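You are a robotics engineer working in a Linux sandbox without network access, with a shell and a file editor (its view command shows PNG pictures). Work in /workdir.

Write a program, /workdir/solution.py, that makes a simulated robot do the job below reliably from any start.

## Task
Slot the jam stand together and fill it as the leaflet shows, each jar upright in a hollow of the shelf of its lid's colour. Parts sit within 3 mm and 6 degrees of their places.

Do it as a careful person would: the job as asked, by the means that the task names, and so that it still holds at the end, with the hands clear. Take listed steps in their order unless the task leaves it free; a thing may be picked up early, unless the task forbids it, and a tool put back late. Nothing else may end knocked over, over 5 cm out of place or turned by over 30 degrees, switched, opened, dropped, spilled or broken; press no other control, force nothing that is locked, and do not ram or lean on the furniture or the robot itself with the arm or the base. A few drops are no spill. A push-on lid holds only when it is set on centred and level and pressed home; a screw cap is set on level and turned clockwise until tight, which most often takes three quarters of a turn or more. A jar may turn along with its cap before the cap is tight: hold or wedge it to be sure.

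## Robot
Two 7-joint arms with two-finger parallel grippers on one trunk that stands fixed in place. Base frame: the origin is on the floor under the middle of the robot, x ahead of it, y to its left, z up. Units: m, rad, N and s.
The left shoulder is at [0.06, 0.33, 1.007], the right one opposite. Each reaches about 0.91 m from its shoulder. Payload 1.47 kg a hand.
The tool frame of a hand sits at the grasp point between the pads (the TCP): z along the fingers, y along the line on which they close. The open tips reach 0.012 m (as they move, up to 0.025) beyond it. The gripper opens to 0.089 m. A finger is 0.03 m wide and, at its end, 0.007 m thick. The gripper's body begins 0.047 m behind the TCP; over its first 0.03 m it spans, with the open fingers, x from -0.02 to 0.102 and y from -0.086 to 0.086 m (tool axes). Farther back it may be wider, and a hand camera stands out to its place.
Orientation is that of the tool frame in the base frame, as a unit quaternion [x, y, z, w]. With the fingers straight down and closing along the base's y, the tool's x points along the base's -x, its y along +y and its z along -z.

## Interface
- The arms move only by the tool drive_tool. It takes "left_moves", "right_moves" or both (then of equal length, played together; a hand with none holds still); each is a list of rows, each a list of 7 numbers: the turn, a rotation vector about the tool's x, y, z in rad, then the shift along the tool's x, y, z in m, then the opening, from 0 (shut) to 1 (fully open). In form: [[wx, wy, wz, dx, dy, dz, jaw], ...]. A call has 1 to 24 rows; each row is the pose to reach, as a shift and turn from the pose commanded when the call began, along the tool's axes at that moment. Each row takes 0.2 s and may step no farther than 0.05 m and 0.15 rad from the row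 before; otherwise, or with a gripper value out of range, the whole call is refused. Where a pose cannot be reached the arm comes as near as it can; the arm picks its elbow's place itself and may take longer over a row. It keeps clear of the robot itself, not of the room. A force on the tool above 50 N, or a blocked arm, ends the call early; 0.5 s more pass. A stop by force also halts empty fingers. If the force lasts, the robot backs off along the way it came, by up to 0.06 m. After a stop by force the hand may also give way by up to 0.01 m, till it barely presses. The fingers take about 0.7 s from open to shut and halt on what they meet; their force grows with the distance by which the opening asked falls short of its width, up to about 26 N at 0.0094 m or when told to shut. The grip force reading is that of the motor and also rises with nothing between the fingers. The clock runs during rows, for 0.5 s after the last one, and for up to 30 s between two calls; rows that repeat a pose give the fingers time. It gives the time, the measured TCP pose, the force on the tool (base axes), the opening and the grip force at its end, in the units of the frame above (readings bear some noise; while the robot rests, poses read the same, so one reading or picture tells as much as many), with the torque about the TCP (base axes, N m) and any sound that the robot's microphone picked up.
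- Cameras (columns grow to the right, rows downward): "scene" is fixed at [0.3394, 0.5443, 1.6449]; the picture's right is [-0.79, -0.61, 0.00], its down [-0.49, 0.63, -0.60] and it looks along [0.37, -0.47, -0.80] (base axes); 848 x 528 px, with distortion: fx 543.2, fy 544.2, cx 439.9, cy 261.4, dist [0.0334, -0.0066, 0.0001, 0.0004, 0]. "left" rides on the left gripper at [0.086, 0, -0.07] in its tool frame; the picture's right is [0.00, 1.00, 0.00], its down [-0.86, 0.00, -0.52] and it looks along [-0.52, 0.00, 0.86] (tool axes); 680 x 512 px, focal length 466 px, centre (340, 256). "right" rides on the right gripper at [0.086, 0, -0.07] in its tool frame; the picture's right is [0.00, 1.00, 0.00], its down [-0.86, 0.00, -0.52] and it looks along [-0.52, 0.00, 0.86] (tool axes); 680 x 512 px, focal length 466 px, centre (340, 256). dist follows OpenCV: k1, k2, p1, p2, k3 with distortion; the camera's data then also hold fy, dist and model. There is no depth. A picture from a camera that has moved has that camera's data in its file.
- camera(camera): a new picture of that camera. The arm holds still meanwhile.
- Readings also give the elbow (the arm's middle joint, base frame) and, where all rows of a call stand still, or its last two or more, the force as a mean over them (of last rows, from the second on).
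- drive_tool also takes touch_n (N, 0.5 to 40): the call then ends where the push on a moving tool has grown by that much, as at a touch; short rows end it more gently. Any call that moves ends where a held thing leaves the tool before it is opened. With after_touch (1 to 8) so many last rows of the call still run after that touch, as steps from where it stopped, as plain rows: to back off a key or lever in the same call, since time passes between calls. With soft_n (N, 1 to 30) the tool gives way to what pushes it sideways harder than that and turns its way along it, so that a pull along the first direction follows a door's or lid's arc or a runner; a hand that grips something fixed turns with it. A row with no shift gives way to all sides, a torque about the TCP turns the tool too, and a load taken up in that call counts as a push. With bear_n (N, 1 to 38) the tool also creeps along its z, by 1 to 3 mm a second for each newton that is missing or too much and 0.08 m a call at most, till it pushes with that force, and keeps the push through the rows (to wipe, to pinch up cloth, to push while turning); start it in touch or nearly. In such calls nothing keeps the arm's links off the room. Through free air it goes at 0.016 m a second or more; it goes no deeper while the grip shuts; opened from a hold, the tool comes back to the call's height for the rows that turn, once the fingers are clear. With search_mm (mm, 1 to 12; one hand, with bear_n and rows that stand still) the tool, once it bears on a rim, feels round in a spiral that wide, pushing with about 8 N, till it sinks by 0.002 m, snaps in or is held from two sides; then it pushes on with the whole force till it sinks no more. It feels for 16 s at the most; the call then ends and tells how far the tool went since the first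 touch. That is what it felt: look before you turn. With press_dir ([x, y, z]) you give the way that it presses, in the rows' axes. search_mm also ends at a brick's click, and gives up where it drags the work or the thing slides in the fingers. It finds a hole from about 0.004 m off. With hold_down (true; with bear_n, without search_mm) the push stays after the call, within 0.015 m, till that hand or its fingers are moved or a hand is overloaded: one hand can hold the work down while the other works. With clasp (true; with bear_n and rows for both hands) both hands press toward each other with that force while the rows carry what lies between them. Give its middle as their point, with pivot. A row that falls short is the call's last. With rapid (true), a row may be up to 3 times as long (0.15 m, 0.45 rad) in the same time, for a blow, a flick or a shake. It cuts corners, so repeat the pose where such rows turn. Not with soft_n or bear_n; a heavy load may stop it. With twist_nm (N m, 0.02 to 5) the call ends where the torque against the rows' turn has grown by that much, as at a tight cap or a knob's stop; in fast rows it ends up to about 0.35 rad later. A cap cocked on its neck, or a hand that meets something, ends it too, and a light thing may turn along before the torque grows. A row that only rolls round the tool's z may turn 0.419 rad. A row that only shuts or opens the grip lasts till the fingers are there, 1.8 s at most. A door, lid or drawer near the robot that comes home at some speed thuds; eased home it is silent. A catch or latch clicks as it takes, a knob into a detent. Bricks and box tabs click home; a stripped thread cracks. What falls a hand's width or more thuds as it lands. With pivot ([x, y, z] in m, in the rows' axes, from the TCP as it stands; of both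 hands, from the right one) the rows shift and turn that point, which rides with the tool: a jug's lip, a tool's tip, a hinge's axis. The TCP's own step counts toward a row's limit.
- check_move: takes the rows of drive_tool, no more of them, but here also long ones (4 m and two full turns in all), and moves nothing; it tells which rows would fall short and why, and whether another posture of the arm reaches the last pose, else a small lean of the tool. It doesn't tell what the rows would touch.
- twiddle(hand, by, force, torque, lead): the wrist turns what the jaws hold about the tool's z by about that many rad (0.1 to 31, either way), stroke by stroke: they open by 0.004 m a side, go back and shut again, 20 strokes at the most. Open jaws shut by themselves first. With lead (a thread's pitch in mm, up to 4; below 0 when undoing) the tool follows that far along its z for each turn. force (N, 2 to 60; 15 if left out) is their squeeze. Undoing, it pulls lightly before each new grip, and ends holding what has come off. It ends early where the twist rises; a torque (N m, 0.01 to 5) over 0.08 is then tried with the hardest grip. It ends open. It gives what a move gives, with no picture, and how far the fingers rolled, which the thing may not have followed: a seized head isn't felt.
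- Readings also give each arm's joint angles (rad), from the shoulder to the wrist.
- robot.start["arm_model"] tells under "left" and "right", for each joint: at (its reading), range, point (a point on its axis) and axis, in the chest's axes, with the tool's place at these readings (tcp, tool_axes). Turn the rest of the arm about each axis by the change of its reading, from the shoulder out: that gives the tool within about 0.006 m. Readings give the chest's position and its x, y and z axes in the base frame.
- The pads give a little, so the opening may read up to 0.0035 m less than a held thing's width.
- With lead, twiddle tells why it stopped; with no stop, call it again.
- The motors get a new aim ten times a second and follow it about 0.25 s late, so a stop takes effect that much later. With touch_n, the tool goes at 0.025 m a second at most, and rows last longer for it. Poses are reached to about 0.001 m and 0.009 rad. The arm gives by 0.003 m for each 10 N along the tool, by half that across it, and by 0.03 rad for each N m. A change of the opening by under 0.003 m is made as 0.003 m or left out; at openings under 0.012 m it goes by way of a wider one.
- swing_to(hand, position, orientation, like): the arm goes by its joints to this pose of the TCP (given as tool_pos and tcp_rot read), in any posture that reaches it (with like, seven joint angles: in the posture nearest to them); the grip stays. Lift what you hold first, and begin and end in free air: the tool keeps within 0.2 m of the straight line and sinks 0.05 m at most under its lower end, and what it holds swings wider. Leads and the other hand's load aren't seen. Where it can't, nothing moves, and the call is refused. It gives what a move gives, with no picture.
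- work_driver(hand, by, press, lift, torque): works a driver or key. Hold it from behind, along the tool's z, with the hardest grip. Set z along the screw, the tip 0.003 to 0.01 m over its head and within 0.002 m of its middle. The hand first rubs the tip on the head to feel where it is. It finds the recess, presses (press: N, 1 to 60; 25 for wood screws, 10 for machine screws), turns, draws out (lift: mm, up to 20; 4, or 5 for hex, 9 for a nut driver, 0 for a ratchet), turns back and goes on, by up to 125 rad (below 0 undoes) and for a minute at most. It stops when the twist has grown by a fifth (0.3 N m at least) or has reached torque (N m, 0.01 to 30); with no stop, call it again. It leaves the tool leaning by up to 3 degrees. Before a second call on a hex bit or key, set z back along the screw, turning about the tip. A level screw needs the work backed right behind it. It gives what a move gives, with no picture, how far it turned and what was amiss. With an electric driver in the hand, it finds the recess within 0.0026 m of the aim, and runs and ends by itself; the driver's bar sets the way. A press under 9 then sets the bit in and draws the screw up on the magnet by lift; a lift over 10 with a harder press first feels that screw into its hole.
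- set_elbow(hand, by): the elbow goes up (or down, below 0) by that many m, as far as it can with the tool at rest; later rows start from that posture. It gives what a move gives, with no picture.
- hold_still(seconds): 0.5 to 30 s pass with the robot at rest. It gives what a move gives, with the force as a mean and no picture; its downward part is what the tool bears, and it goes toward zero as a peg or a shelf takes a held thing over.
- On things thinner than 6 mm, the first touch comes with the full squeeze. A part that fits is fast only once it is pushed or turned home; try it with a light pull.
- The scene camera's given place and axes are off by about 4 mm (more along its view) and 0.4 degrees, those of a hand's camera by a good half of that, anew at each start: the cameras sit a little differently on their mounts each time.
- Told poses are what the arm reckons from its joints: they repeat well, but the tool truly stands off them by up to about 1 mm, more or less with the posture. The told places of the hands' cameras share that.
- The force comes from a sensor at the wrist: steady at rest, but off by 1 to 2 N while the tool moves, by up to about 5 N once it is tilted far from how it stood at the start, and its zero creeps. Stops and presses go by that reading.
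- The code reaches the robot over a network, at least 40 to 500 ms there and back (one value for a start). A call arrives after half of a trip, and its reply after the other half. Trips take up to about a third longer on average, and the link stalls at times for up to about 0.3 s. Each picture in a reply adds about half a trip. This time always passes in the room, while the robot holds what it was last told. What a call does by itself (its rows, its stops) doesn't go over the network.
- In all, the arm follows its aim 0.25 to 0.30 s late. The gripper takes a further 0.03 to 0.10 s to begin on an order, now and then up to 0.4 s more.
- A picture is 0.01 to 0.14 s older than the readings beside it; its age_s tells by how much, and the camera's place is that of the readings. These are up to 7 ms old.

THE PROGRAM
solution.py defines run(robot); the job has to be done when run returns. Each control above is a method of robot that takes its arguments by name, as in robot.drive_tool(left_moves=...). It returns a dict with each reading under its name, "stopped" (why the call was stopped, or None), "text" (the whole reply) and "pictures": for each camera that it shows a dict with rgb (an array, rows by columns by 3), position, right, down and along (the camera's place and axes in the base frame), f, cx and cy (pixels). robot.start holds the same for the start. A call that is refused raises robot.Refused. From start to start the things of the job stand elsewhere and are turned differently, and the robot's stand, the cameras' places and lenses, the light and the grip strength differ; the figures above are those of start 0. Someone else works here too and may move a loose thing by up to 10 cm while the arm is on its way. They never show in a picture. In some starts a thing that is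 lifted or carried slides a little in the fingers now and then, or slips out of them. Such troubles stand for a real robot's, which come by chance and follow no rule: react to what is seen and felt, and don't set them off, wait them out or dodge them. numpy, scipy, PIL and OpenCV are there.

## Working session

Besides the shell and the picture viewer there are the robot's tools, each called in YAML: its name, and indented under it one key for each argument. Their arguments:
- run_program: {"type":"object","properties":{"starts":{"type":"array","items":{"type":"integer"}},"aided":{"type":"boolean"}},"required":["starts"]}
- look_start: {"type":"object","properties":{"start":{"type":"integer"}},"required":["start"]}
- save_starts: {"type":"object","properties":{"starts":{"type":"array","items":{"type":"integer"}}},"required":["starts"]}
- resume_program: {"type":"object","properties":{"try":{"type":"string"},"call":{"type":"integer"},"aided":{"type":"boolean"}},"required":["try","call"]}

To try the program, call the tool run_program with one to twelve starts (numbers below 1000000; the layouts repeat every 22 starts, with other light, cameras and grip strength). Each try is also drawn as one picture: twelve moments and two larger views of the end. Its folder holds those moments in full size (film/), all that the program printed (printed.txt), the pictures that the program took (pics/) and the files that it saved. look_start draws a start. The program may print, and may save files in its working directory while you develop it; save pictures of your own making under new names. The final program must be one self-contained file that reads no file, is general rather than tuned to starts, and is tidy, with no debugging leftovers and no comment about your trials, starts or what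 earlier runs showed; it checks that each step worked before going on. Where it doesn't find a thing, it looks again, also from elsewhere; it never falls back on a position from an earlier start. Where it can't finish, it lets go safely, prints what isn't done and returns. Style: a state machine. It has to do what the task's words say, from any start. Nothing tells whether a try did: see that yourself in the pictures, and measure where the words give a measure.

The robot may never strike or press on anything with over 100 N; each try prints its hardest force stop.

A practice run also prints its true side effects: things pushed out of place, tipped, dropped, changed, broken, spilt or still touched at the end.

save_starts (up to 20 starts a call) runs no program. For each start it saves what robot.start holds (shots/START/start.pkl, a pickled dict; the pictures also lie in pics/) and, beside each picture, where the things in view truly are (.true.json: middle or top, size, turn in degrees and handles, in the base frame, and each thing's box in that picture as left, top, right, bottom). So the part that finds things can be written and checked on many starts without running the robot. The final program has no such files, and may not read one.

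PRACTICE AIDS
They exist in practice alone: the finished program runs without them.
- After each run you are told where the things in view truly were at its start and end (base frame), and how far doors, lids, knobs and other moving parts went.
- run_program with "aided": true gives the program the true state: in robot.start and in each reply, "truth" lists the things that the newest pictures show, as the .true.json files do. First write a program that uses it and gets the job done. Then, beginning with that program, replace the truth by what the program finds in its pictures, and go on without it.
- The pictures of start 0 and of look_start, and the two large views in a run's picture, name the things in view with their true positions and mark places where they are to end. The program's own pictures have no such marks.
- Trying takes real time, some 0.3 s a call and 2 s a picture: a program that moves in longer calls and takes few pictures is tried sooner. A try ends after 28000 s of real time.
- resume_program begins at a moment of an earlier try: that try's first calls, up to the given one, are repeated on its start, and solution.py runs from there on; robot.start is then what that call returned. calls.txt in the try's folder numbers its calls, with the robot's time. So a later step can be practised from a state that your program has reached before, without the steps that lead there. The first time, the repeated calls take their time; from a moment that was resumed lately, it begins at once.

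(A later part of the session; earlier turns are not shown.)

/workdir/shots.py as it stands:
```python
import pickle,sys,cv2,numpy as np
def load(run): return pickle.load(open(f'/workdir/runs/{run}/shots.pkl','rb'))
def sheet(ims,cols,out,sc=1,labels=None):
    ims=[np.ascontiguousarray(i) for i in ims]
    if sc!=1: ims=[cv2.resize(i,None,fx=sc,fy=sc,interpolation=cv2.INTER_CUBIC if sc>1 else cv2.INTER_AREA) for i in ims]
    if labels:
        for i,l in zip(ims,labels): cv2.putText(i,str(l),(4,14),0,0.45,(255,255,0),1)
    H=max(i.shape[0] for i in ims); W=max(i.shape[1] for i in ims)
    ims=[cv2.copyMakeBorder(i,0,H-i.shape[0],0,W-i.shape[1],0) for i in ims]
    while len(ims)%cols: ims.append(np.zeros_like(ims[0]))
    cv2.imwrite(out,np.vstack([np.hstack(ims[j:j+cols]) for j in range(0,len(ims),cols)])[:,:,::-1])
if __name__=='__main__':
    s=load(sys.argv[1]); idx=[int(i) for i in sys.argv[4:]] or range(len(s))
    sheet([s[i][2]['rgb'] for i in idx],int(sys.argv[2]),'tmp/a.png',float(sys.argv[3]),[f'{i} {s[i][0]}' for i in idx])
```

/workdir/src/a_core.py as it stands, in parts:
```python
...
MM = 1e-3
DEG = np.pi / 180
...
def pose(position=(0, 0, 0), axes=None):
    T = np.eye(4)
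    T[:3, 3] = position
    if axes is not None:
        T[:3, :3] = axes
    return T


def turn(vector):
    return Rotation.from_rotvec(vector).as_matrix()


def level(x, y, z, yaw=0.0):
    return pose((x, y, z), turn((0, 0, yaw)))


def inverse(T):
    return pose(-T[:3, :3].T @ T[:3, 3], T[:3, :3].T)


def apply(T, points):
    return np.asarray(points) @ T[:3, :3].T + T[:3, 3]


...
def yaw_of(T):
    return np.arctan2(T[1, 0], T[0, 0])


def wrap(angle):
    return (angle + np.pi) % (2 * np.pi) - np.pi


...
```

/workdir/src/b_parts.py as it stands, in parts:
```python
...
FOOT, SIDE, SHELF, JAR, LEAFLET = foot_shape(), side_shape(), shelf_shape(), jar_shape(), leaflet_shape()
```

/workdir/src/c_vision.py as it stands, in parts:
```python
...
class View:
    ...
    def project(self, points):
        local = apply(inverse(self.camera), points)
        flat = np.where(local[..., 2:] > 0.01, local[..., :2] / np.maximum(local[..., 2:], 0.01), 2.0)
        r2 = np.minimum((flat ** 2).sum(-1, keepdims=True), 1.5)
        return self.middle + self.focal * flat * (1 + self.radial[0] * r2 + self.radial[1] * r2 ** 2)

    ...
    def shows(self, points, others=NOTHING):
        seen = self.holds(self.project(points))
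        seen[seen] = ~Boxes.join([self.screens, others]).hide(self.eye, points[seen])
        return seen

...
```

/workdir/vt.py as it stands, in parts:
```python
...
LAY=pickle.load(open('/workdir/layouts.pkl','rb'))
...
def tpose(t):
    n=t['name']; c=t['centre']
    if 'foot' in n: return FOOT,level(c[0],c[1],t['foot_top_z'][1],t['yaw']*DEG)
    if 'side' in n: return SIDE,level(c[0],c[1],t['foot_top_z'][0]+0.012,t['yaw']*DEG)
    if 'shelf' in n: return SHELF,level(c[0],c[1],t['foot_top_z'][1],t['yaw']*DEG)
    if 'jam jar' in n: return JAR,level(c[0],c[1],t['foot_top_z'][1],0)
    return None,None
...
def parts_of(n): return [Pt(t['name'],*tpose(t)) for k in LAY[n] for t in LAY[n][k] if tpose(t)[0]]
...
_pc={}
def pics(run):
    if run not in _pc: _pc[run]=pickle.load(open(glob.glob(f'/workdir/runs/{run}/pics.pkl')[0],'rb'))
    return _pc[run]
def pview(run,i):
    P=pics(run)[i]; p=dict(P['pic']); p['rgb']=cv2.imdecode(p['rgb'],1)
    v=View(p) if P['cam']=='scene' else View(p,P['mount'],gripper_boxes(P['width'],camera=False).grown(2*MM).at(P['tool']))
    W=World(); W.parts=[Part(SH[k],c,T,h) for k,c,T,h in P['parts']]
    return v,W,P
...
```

View /workdir/tmp/a.png

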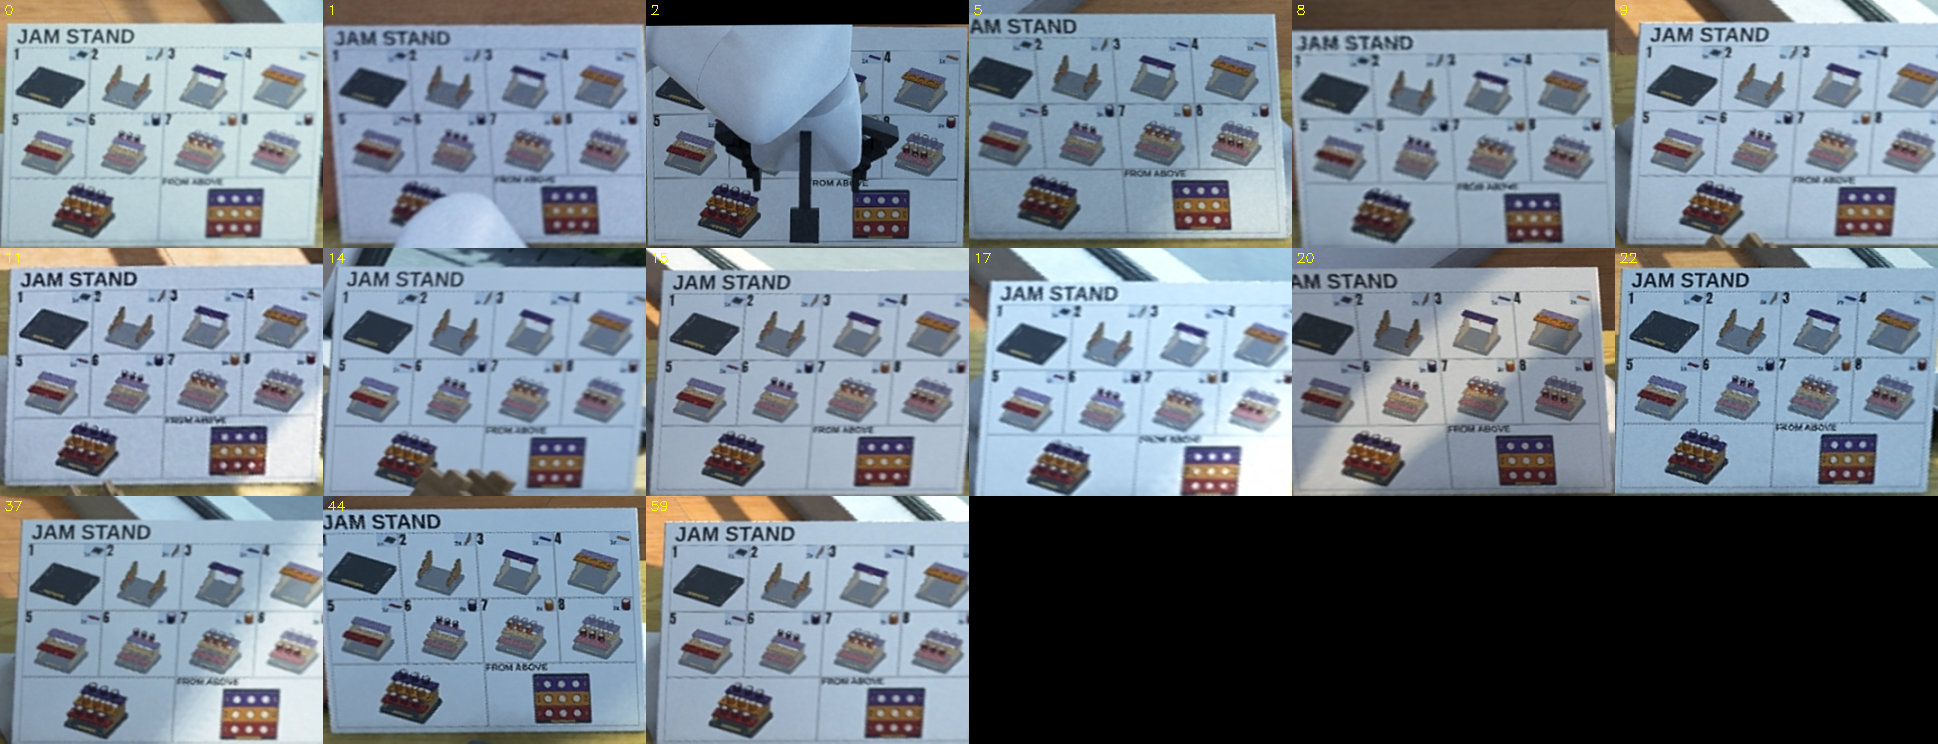

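```bash
cd /workdir && ls runs && sed -n 1,150p runs/012_start2/log.txt | cut -c1-230
```

```text
003_start4
005_start4
006_start4
007_start4
008_start3
009_start4
010_start0
010_start1
010_start11
010_start14
010_start15
010_start17
010_start18
010_start2
010_start20
010_start5
010_start8
010_start9
011_start1
011_start4
011_start5
011_start8
012_start0
012_start10
012_start11
012_start12
012_start13
012_start15
012_start18
012_start2
012_start3
012_start6
012_start7
012_start9
SURVEY #0 t0
  #3 t12 l n51  at[299.6 550.3 1150.0] err[-0.4 0.3 0.0] F[0.2 0.0 0.1] M[1.0 2.0 0.0] w88.8  [-0.5 -0.5 -0.2 2.0 -0.1 1.7 0.0]
  #5 t20 r n31  at[463.5 -412.3 1176.6] err[-0.4 0.3 0.4] F[0.6 0.3 0.0] M[-5.0 2.0 -1.0] w88.8  [-0.5 -0.6 0.2 2.2 0.2 1.0 -0.1]
  #6 pic 0 right
  #7 t26 r n21  at[665.1 -159.8 1176.2] err[0.5 0.2 -0.0] F[0.6 0.2 0.1] M[-4.0 3.0 1.0] w88.8  [-0.2 0.2 0.5 1.5 -0.1 1.0 0.1]
  #8 pic 1 right
  #10 t36 r n37  at[377.1 -46.9 995.5] err[-0.2 0.2 -0.7] F[0.2 0.4 0.0] M[-7.0 0.0 -2.0] w88.8  [-0.2 -0.3 1.0 2.2 -0.3 1.1 1.6]
  #11 pic 2 right
  #12 t40 r n16  at[377.3 -91.0 995.5] err[0.2 0.6 -0.7] F[0.3 0.3 0.1] M[-4.0 -1.0 0.0] w88.8  [0.6 -0.6 0.0 2.7 0.0 0.5 -0.0]
  #13 pic 3 right
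  #14 t44 r n16  at[420.4 -103.4 996.6] err[0.5 0.3 0.4] F[-0.2 0.1 0.2] M[-1.0 -3.0 -3.0] w88.8  [1.4 -0.3 -1.0 2.2 0.3 1.1 -1.7]
  #15 pic 4 right
  #17 t55 r n44  at[299.9 -549.4 1150.0] err[-0.1 0.6 0.0] F[0.1 0.5 0.2] M[-6.0 2.0 -1.0] w88.8  [0.1 -0.6 -0.5 1.9 -0.3 1.7 0.3]
  #18 t60 l n21  at[462.9 302.2 1176.0] err[-0.4 -0.3 -0.2] F[-0.2 0.3 0.7] M[-2.0 0.0 0.0] w88.8  [-0.1 -0.6 0.1 2.2 0.1 1.0 -0.1]
  #19 pic 5 left
  #20 t65 l n18  at[684.4 160.5 1175.9] err[-0.1 0.8 -0.3] F[-0.3 0.3 0.5] M[-1.0 -1.0 -1.0] w88.8  [-0.0 0.2 0.4 1.4 -0.1 1.0 0.1]
  #21 pic 6 left
  #23 t75 l n42  at[337.2 358.4 998.9] err[-0.8 -0.2 -0.3] F[-0.3 -0.1 0.2] M[7.0 -5.0 6.0] w88.8  [-0.2 -0.7 -0.2 2.6 0.4 1.3 -1.9]
  #24 pic 7 left
  #25 t78 l n24  at[233.0 344.6 999.1] err[94.7 16.5 1.7] F[-0.8 0.3 0.8] M[9.0 -4.0 7.0] w88.8 fell short [-0.7 -1.5 -0.4 3.0 0.4 1.6 -1.5]
  #26 pic 8 left
  #27 t80 l n25  at[213.8 342.7 999.0] err[-122.4 55.0 -0.2] F[-0.4 0.3 0.7] M[8.0 -1.0 5.0] w88.8 fell short [-0.3 -1.9 -0.7 3.0 -0.1 1.6 -1.0]
  #28 pic 9 left
  missing [] ['[-1.2 1.9 0.9 1.3 -0.2 -5.4]', '[-7.3 -3.9 -0.0 -2.6 -0.9 -2.5]']
PLAN #28 t80
  == side right cost 0.7 lean 15 at[-0.0 30.7 76.9] w9 from[340.5 152.3 768.0] to[387.3 31.1 770.0]
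APPROACH #28 t80
  #29 t81 l n28  at[213.8 342.8 999.1] err[-86.2 -207.2 -150.9] F[-0.3 0.2 0.7] M[9.0 0.0 4.0] w88.8 fell short [-0.3 -1.9 -0.7 3.0 -0.1 1.6 -1.0]
  #32 t96 r n56  at[371.2 151.4 955.1] err[-0.0 0.1 0.2] F[0.4 0.1 0.3] M[-2.0 4.0 0.0] w20.0  [0.6 0.3 0.5 1.8 -0.5 1.0 1.4]
  #33 t98 settle moved[0.2 -0.4 -0.1] dq[0.5 -0.0 -0.5 0.0 0.2 -0.1 -0.1]
  #34 pic 10 right
     fit side n161 s0.88 d[-0.1 0.3 2.7 -0.6 1.4 0.1]
  #35 t100 l n28  at[212.8 342.4 999.2] err[-87.2 -207.6 -150.8] F[-0.5 0.1 0.8] M[11.0 -1.0 7.0] w88.8 fell short [-0.3 -1.9 -0.7 3.0 -0.1 1.6 -1.0]
  #36 t102 r n7  at[372.5 152.1 905.0] err[-0.1 0.2 0.0] F[0.4 0.4 0.3] M[-6.0 3.0 -1.0] w20.0  
  #37 pic 11 right
     fit side n166 s0.89 d[-0.0 0.1 -0.8 -0.1 0.2 0.1]
GRASP #37 t102
  #38 t106 r n2 {'touch_n': 3} at[372.7 152.4 844.7] err[-0.1 0.4 -0.4] F[0.4 0.1 0.5] M[-3.0 5.0 0.0] w20.0  
  #39 t107 r n2  at[372.5 151.8 845.1] err[-0.3 -0.2 0.0] F[0.3 0.3 0.5] M[-3.0 -1.0 0.0] w9.2  
  #40 pic 12 right
     fit side n56 s0.89 d[0.1 -0.1 -0.7 -0.1 0.1 0.2]
  #41 t109 r n1 {'pace': 0.005} at[372.7 151.8 864.9] err[-0.1 -0.2 -0.2] F[0.4 0.3 -0.7] M[-6.0 2.0 -1.0] w8.8  
CARRY #41 t109
  #42 t111 l n28  at[212.9 342.4 999.2] err[-87.1 -207.6 -150.8] F[-0.6 0.1 0.7] M[9.0 -3.0 8.0] w88.8 fell short [-0.3 -1.9 -0.7 3.0 -0.1 1.6 -1.0]
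  #43 t116 r n21  at[417.2 35.1 906.4] err[-0.1 -0.2 -0.4] F[0.3 0.3 -0.6] M[-5.0 1.0 -1.0] w8.8  [0.9 0.1 -0.0 2.2 -0.3 0.7 0.9]
  #44 t117 settle moved[-0.1 0.1 0.5] dq[0.0 0.0 0.0 0.0 0.0 0.0 0.0]
  #45 pic 13 right
     fit side n57 s0.91 d[1.2 0.1 -0.9 0.1 -0.2 0.1]
     fit stand n93 s0.98 d[-0.1 0.1 -2.2 -1.1 2.9 0.3]
  #46 t119 l n28  at[212.9 342.4 999.2] err[-87.1 -207.6 -150.8] F[-0.7 0.1 0.5] M[9.0 -5.0 8.0] w88.8 fell short [-0.3 -1.9 -0.7 3.0 -0.1 1.6 -1.0]
  #47 t121 r n6  at[420.5 37.1 870.8] err[-0.0 0.1 -0.2] F[0.0 0.4 -0.5] M[-7.0 -3.0 -1.0] w8.8  
SEAT #47 t121
  #48 t122 r n1 {'touch_n': 4} at[420.7 37.1 862.1] err[0.2 0.1 0.1] home[0.2 0.1 15.1] F[0.3 0.2 -0.3] M[-3.0 2.0 0.0] w8.8  
  #49 pic 14 right
     fit side n57 s0.90 d[-0.6 -0.1 -0.5 0.0 -0.0 -0.2]
  #50 t124 r n1  at[420.7 37.1 861.6] err[0.2 0.0 0.5] home[0.2 0.0 14.5] F[0.2 0.2 -0.4] M[-3.0 1.0 0.0] w8.8  
  #51 t126 r n1 {'pace': 0.003, 'touch_n': 3} at[420.3 37.1 852.0] err[-0.2 0.0 7.9] home[-0.2 0.0 4.9] F[-0.3 0.7 -2.8] M[-2.0 -15.0 -4.0] w8.8 stopped in row 5 (right hand): the force on the tool changed by as muc 
  #52 t128 r n1 {'pace': 0.003, 'touch_n': 8} at[420.8 37.4 846.7] err[0.3 0.3 19.6] home[0.3 0.3 -0.4] F[-0.8 0.0 -0.6] M[-8.0 8.0 3.0] w8.8 stopped in row 6 (right hand): the force on the tool changed by as muc 
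RELEASE #52 t128
  #53 t129 r n2  at[420.5 36.8 847.1] err[-0.0 -0.3 0.4] F[0.2 0.5 0.2] M[-8.0 1.0 -1.0] w19.6  
  #54 t131 r n1 {'pace': 0.007} at[420.3 36.3 866.8] err[-0.2 -0.8 0.1] F[0.2 0.5 0.2] M[-8.0 2.0 -2.0] w19.6  
  #55 t132 r n3  at[419.9 36.9 957.1] err[-0.6 -0.2 0.4] F[0.2 0.4 0.0] M[-6.0 1.0 -1.0] w19.6  
CHECK #55 t132
  #56 pic 15 right
     fit stand n201 s0.83 d[0.2 0.2 0.7 -0.3 0.0 -0.1]
     fit side n157 s0.92 d[-2.3 -3.0 -3.0 -0.4 0.5 0.2]
PLAN #56 t132
  == side right cost 0.5 lean 15 at[-0.0 3.7 48.9] w9 from[340.9 108.4 768.0] to[418.4 -157.0 769.9]
APPROACH #56 t132
  #57 t134 l n28  at[212.9 342.4 999.2] err[-87.1 -207.6 -150.8] F[-0.4 -0.1 0.5] M[11.0 -2.0 8.0] w88.8 fell short [-0.3 -1.9 -0.7 3.0 -0.1 1.6 -1.0]
  #58 t138 r n13  at[344.2 108.4 927.2] err[-0.4 0.1 0.3] F[0.2 0.4 0.5] M[-6.0 2.0 -1.0] w19.6  [1.0 0.1 0.1 2.0 -0.3 0.9 1.3]
  #59 t139 settle moved[0.1 0.0 -0.1] dq[0.0 0.0 0.0 0.0 0.0 -0.0 0.0]
  #60 pic 16 right
     fit side n155 s0.91 d[-0.1 0.1 -2.0 0.6 -0.2 0.2]
  #61 t140 l n28  at[212.9 342.4 999.2] err[-87.1 -207.6 -150.8] F[-0.5 0.1 0.6] M[10.0 -3.0 8.0] w88.8 fell short [-0.3 -1.9 -0.7 3.0 -0.1 1.6 -1.0]
  #62 t143 r n7  at[344.3 107.8 877.2] err[-0.1 0.1 0.1] F[0.2 0.5 0.1] M[-9.0 1.0 -1.0] w19.6  
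  #63 pic 17 right
     fit side n155 s0.90 d[-0.1 0.0 0.3 -0.1 0.2 -0.1]
GRASP #63 t143
  #64 t146 r n2 {'touch_n': 3} at[345.0 107.3 816.9] err[0.4 -0.5 -0.1] F[0.3 0.6 0.4] M[-10.0 4.0 -2.0] w19.6  
  #65 t148 r n2  at[344.9 107.4 817.2] err[0.3 -0.4 0.2] F[0.1 0.7 0.5] M[-11.0 9.0 1.0] w8.8  
  #66 pic 18 right
     fit side n39 s0.88 d[-0.0 0.1 2.0 0.5 -0.1 0.1]
  #67 t150 r n1 {'pace': 0.005} at[344.7 107.8 836.9] err[0.1 0.0 -0.1] F[0.2 0.6 -0.6] M[-9.0 2.0 -2.0] w8.8  
CARRY #67 t150
  #68 t152 l n28  at[212.9 342.4 999.2] err[-87.1 -207.6 -150.8] F[-0.3 0.2 0.9] M[10.0 2.0 6.0] w88.8 fell short [-0.3 -1.9 -0.7 3.0 -0.1 1.6 -1.0]
  #70 t160 r n31  at[422.4 -156.9 879.0] err[-0.0 -0.6 0.1] F[0.0 0.5 -0.3] M[-8.0 1.0 -1.0] w8.8  [0.7 -0.2 -0.3 2.6 -0.3 0.5 0.6]
  #71 t161 settle moved[0.2 0.4 0.0] dq[-0.3 0.0 0.3 0.0 0.1 -0.0 -0.1]
  #72 pic 19 right
     fit side n39 s0.88 d[-0.3 -0.7 0.7 -0.3 0.0 -0.0]
     fit stand n82 s0.89 d[-0.2 -0.0 -0.3 0.2 0.4 0.8]
  #73 t163 l n28  at[212.9 342.4 999.2] err[-87.1 -207.6 -150.8] F[-0.7 0.5 0.8] M[6.0 -3.0 7.0] w88.8 fell short [-0.3 -1.9 -0.7 3.0 -0.1 1.6 -1.0]
  #74 t165 r n6  at[422.4 -156.8 844.2] err[-0.5 -0.1 0.3] F[0.1 0.5 -0.4] M[-9.0 3.0 -1.0] w8.8  
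SEAT #74 t165
  #75 t166 r n1 {'touch_n': 4} at[422.6 -156.8 835.4] err[-0.3 -0.1 0.5] home[-0.3 -0.1 15.5] F[0.0 0.4 -0.4] M[-6.0 1.0 0.0] w8.8  
  #76 pic 20 right
     fit side n39 s0.86 d[-0.8 0.4 -0.1 0.1 -0.2 -0.2]
  #77 t168 r n1  at[422.8 -156.8 835.0] err[-0.2 -0.2 0.8] home[-0.2 -0.2 14.8] F[0.0 0.2 -0.3] M[-4.0 0.0 0.0] w8.8  
  #78 t170 r n1 {'pace': 0.003, 'touch_n': 3} at[423.1 -157.1 823.8] err[0.1 -0.5 6.6] home[0.1 -0.5 3.6] F[0.3 0.7 -3.2] M[-7.0 -11.0 -1.0] w8.8 stopped in row 5 (right hand): the force on the tool changed by as muc 
  #79 t172 r n1 {'pace': 0.003, 'touch_n': 8} at[423.4 -156.7 818.5] err[0.4 -0.1 18.3] home[0.4 -0.1 -1.7] F[-0.6 0.0 0.7] M[-13.0 12.0 2.0] w8.8 stopped in row 6 (right hand): the force on the tool changed by as muc 
RELEASE #79 t172
  #80 t173 r n2  at[422.5 -156.7 818.5] err[-0.5 -0.1 0.0] F[0.1 0.7 0.4] M[-10.0 1.0 -2.0] w20.4  
  #81 t175 r n1 {'pace': 0.007} at[422.5 -156.6 838.2] err[-0.5 -0.0 -0.3] F[0.1 0.4 0.4] M[-7.0 2.0 -1.0] w20.4  
  #82 t176 r n3  at[422.0 -156.8 928.6] err[-1.0 -0.2 0.1] F[-0.4 0.7 0.3] M[-11.0 -6.0 -3.0] w20.4  
CHECK #82 t176
  #83 pic 21 right
     fit stand n201 s0.80 d[0.1 0.1 0.3 -0.1 -0.1 0.8]
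     fit side n152 s0.95 d[1.7 -1.8 5.4 0.2 0.4 -1.2]
PLAN #83 t176
  == purple shelf right cost 0.4 lean 0 at[0.0 0.0 12.6] w58 from[342.9 232.6 773.0] to[465.5 -52.7 873.4]
APPROACH #83 t176
  #84 t178 l n28  at[212.9 342.4 999.2] err[-87.1 -207.6 -150.8] F[-0.7 0.1 0.4] M[7.0 -5.0 9.0] w88.8 fell short [-0.3 -1.9 -0.7 3.0 -0.1 1.6 -1.0]
  #86 t189 r n41  at[342.5 232.3 895.0] err[-0.4 -0.3 -0.6] F[-0.2 0.4 0.4] M[-6.0 -3.0 0.0] w70.0  [1.0 0.6 0.2 1.4 -0.1 1.1 -1.9]
  #87 t190 settle moved[0.5 0.5 0.5] dq[0.1 -0.0 -0.2 -0.0 0.1 -0.0 -0.1]
  #88 pic 22 right
     fit shelf n218 s0.98 d[-0.1 2.1 1.7 -2.2 0.1 0.4]
  #89 t192 l n28  at[212.9 342.4 999.2] err[-87.1 -207.6 -150.8] F[-0.8 0.4 0.5] M[4.0 -7.0 9.0] w88.8 fell short [-0.3 -1.9 -0.7 3.0 -0.1 1.6 -1.0]
  #90 t194 r n9  at[345.5 232.0 807.5] err[0.4 -0.4 -0.5] F[-0.4 0.4 0.5] M[-5.0 -5.0 0.0] w70.0  [1.1 0.7 0.0 1.5 -0.0 0.9 -2.0]
  #91 pic 23 right
     fit shelf n197 s0.96 d[0.0 1.0 0.1 0.2 -0.0 0.2]
GRASP #91 t194
  #92 t197 r n2 {'touch_n': 3} at[344.8 231.9 785.4] err[-0.1 -0.6 -0.8] F[0.0 0.3 0.5] M[-5.0 1.0 0.0] w70.0  
  #93 t198 r n2  at[344.8 231.9 785.8] err[-0.1 -0.6 -0.4] F[-0.2 0.3 0.5] M[-5.0 -4.0 -1.0] w58.0  
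  #94 pic 24 right
     fit shelf n129 s0.92 d[0.0 0.5 -1.3 -0.1 0.8 0.0]
  #95 t201 r n1 {'pace': 0.005} at[345.0 232.5 806.4] err[0.1 0.0 0.2] F[-0.1 0.6 -0.4] M[-8.0 0.0 0.0] w58.0  
CARRY #95 t201
  #96 t202 l n28  at[212.9 342.4 999.2] err[-87.1 -207.6 -150.8] F[-0.6 0.3 0.6] M[7.0 -4.0 10.0] w88.8 fell short [-0.3 -1.9 -0.7 3.0 -0.1 1.6 -1.0]
  #98 t210 r n32  at[465.5 -52.8 945.7] err[-0.2 -0.2 0.1] F[-0.3 0.7 -0.1] M[-11.0 -4.0 0.0] w58.0  [0.9 0.1 -0.3 2.0 0.0 1.1 -1.1]
  #99 t212 settle moved[0.7 0.3 0.0] dq[-0.4 0.0 0.4 -0.0 -0.0 0.0 0.0]
  #100 pic 25 right
     fit shelf n129 s0.95 d[2.5 -1.6 -0.7 0.2 -0.0 -0.0]
     fit stand n165 s0.85 d[0.3 0.0 -0.3 1.3 -0.6 -0.2]
     fit side n0 s0.00 d[0.0 0.0 0.0 0.0 0.0 0.0]
     fit side n70 s0.81 d[0.0 0.0 -0.1 0.0 -0.1 0.0]
  #101 t214 l n28  at[212.9 342.4 999.2] err[-87.1 -207.6 -150.8] F[-0.6 0.3 0.5] M[6.0 -4.0 7.0] w88.8 fell short [-0.3 -1.9 -0.7 3.0 -0.1 1.6 -1.0]
  #102 t216 r n6  at[465.3 -54.6 911.4] err[0.1 -0.4 -0.4] F[-0.3 0.4 -0.1] M[-6.0 -4.0 1.0] w58.0  
SEAT #102 t216
  #103 t217 r n1 {'touch_n': 4} at[465.7 -54.2 902.7] err[0.5 -0.0 -0.1] home[0.5 -0.0 17.9] F[-0.2 0.6 0.2] M[-9.0 -2.0 1.0] w58.0  
  #104 pic 26 right
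     fit shelf n129 s0.95 d[0.5 1.0 -0.3 0.2 0.1 -0.1]
  #105 t218 r n1  at[465.5 -54.1 901.3] err[0.2 0.2 -0.6] home[0.2 0.2 16.4] F[-0.5 0.5 0.1] M[-8.0 -6.0 1.0] w58.0  
  #106 t221 r n1 {'pace': 0.003, 'touch_n': 3} at[465.4 -54.8 888.6] err[0.1 -0.5 6.7] home[0.1 -0.5 3.7] F[-0.4 0.3 -2.0] M[-26.0 -5.0 3.0] w58.0 stopped in row 6 (right hand): the force on the tool changed by as muc 
  #107 t222 r n1 {'pace': 0.003, 'touch_n': 8} at[465.8 -53.9 884.5] err[0.5 0.4 19.6] home[0.5 0.4 -0.4] F[-0.3 0.7 0.7] M[-25.0 0.0 -1.0] w58.0 stopped in row 5 (right hand): the force on the tool changed by as muc 
RELEASE #107 t222
  #108 t224 r n2  at[465.7 -54.0 884.5] err[0.4 0.3 -0.0] F[-0.2 0.7 0.4] M[-11.0 -1.0 1.0] w70.4  
  #109 t226 r n1 {'pace': 0.007} at[465.7 -53.9 904.4] err[0.4 0.4 -0.1] F[-0.4 0.4 0.5] M[-7.0 -4.0 0.0] w70.4  
  #110 t227 r n3  at[464.9 -54.2 994.1] err[-0.4 0.1 -0.4] F[0.1 0.5 0.3] M[-7.0 2.0 0.0] w70.4  
CHECK #110 t227
  #111 pic 27 right
```

```bash
cd /workdir && cat runs/012_*/log.txt | grep -oE "w[0-9]+\.[0-9] .{5,}" | sed -E 's/w[0-9]+\.[0-9] //; s/\[.*//; s/[0-9]+(\.[0-9]+)?/N/g' | sort | uniq -c | sort -rn | head; grep -h heard runs/012_*/log.txt | sed -E 's/#[0-9]+//; s/[0-9]+(\.[0-9]+)?/N/g' | sort | uniq -c; ls runs/012_start7; tail -12 runs/012_start7/log.txt | cut -c1-250; tail -5 runs/012_start7/calls.txt | cut -c1-300
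```

```text
    266  
     73 stopped in row N (left hand): the force on the tool changed by as much 
     52 fell short 
     42 stopped in row N (right hand): the force on the tool changed by as muc 
      2 stopped in row N (left hand): the force on the tool changed by as muc 
      1 stopped in row N (right hand): the held thing left the tool; the comm 
calls.txt
film
film.png
log.txt
pics
pics.pkl
printed.txt
solution.py
     fit side n50 s0.93 d[-0.2 -0.0 2.4 0.1 -0.1 -0.1]
  #41 t124 r n1 {'pace': 0.005} at[590.9 212.3 863.3] err[-0.2 0.6 -0.1] F[-0.1 0.2 -0.9] M[-1.0 -3.0 -2.0] w8.9  
CARRY #41 t124
  #42 t127 r n25  at[612.1 113.9 905.5] err[-40.6 184.4 -0.1] F[0.0 0.5 0.0] M[-6.0 -1.0 -4.0] w0.0 stopped in row 11 (right hand): the held thing left the tool; the comm [1.0 0.6 -0.4 1.6 -0.2 0.6 0.8]
  #43 t128 settle moved[0.6 0.3 -0.1] dq[-0.1 -0.0 0.1 -0.0 -0.1 0.0 0.1]
  #44 pic 13 right
     fit side n46 s0.10 d[-0.0 0.7 -0.4 0.2 0.0 0.0]
-> SEEK
SEEK #44 t128
  #45 pic 14 scene
  #46 pic 15 left
  #47 pic 16 right
43 128.2 s swing_to
44 128.5 s camera
45 129.2 s camera
46 129.6 s camera
47 130.1 s camera
```

```bash
cd /workdir && cat > tmp/x2.py <<'E'
exec(open('/workdir/vt.py').read())
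ims=[];lab=[];names={}
for d in sorted(glob.glob('runs/01[12]_start*/pics.pkl')):
    run=d.split('/')[1]; n=int(run.split('start')[1]); P=pics(run)
    for p in P[:10]:
        for t in p['truth'] or []:
            if t['name'] not in LAY[n]: LAY[n][t['name']]=[t]
    if 'leaflet' in LAY[n] and n in (3,4,6,7,10,12,13,18):
        t=LAY[n]['leaflet'][0]; T=level(*t['centre'][:2],.753,t['yaw']*DEG)@level(0,-.095,0)@pose(axes=turn((55*DEG,0,0)))
        u,v=np.meshgrid(np.arange(-215,215,1.2),np.arange(325,-5,-1.2)); Q=apply(T,np.dstack([u,v,0*u])*MM)
        V=max((pview(run,i)[0] for i in range(min(10,len(P)))),key=lambda V:V.shows(Q[::9,::9].reshape(-1,3)).sum())
        ims.append(cv2.remap(V.rgb.astype(np.uint8),V.project(Q).astype(np.float32),None,cv2.INTER_CUBIC)); lab.append(n)
    _pc.clear()
pickle.dump(LAY,open('layouts.pkl','wb'))
sheet(ims,4,'tmp/a.png',0.8,lab)
for n in range(22):
    F=[p for p in parts_of(n) if p.shape is FOOT][0].pose; s=f'{n} foot {F[:2,3]} {yaw_of(F)/DEG:.0f} '
    for k,v in LAY[n].items():
        if tpose(v[0])[0] is None and v[0]['centre'][1]>-.75:
            c=apply(inverse(F),v[0]['centre']); s+=f"| {k.split()[-2 if 'board' in k else -1][:5]} {c[0]*100:.0f},{c[1]*100:.0f}"+(f" y{wrap(v[0]['yaw']*DEG-yaw_of(F))/DEG:.0f}" if k=='leaflet' else '')
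    print(s)
print({k:(v[0].get('size'),v[0]['foot_top_z']) for n in range(22) for k,v in LAY[n].items() if tpose(v[0])[0] is None})
E
python3 tmp/x2.py
```

```text
0 foot [ 0.74 -0.07] -13 | jar -0,-26| parts -9,34| leafl 23,12 y-78
1 foot [ 0.49 -0.03] -173 | jar -1,24| parts 5,-35| cup -33,19| leafl -25,-14 y97
2 foot [ 0.4  -0.06] -81 | leafl -3,25 y-8| jar 24,-10| parts -34,-1| cup 26,20
3 foot [ 0.62 -0.04] -82 | parts -34,-3| leafl -8,25 y-1
4 foot [ 0.56 -0.04] -78 | parts -33,3| leafl -4,27 y-4| jar 24,-5
5 foot [ 0.66 -0.13] 166 | parts 2,-34| leafl -28,-12 y102| jar -5,24
6 foot [ 0.6  -0.01] -170 | jar 1,23| leafl -26,-6 y88| parts -1,-34
7 foot [0.61 0.02] -78 | jar 23,-2| parts -36,2| leafl -8,31 y1
8 foot [ 0.65 -0.05] 18 | parts 7,33| jar -7,-23| leafl 27,6 y-100
9 foot [ 0.73 -0.04] -95 | jar 25,-3| parts -34,-4| leafl -8,23 y6
10 foot [ 0.66 -0.23] -94 | jar 24,-5| leafl -5,27 y-10| parts -34,6| cup 26,27| tray -43,41
11 foot [ 0.56 -0.26] 155 | jar -5,23| leafl -27,-14 y104| parts 5,-35
12 foot [ 0.61 -0.03] 8 | parts 1,32| leafl 26,4 y-99
13 foot [0.63 0.01] -77 | jar 23,-0| leafl -9,28 y-1| parts -36,2
14 foot [ 0.6  -0.14] -100 | jar 25,-6| leafl -8,23 y4| parts -36,-5| tray -49,26| cup 20,28
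15 foot [ 0.6  -0.44] -120 | jar 24,-7| parts -34,0| leafl -6,26 y-2
16 foot [ 0.6  -0.06] -84 | parts -33,6
17 foot [0.62 0.01] -85 | jar 26,-11| parts -33,-6| leafl -4,23 y0
18 foot [ 0.55 -0.41] -124 | jar 23,2| parts -36,3
19 foot [ 0.55 -0.16] -179 | jar -0,24
20 foot [ 0.7  -0.22] -89 | parts -34,-3| leafl -6,24 y-5| jar 24,-6
21 foot [ 0.63 -0.15] -95 | jar 24,1
{'rimmed jar board': ([0.19, 0.17, 0.012], [0.75, 0.762]), 'ribbed parts board': ([0.36, 0.24, 0.018], [0.75, 0.768]), 'leaflet': ([0.42, 0.193, 0.265], [0.75, 1.015]), 'coffee cup': ([0.133, 0.104, 0.069], [0.75, 0.819]), 'copper hopper': ([0.127, 0.127, 0.046], [0.75, 0.796]), 'wooden tray': ([0.306, 0.222, 0.015], [0.75, 0.765])}
```

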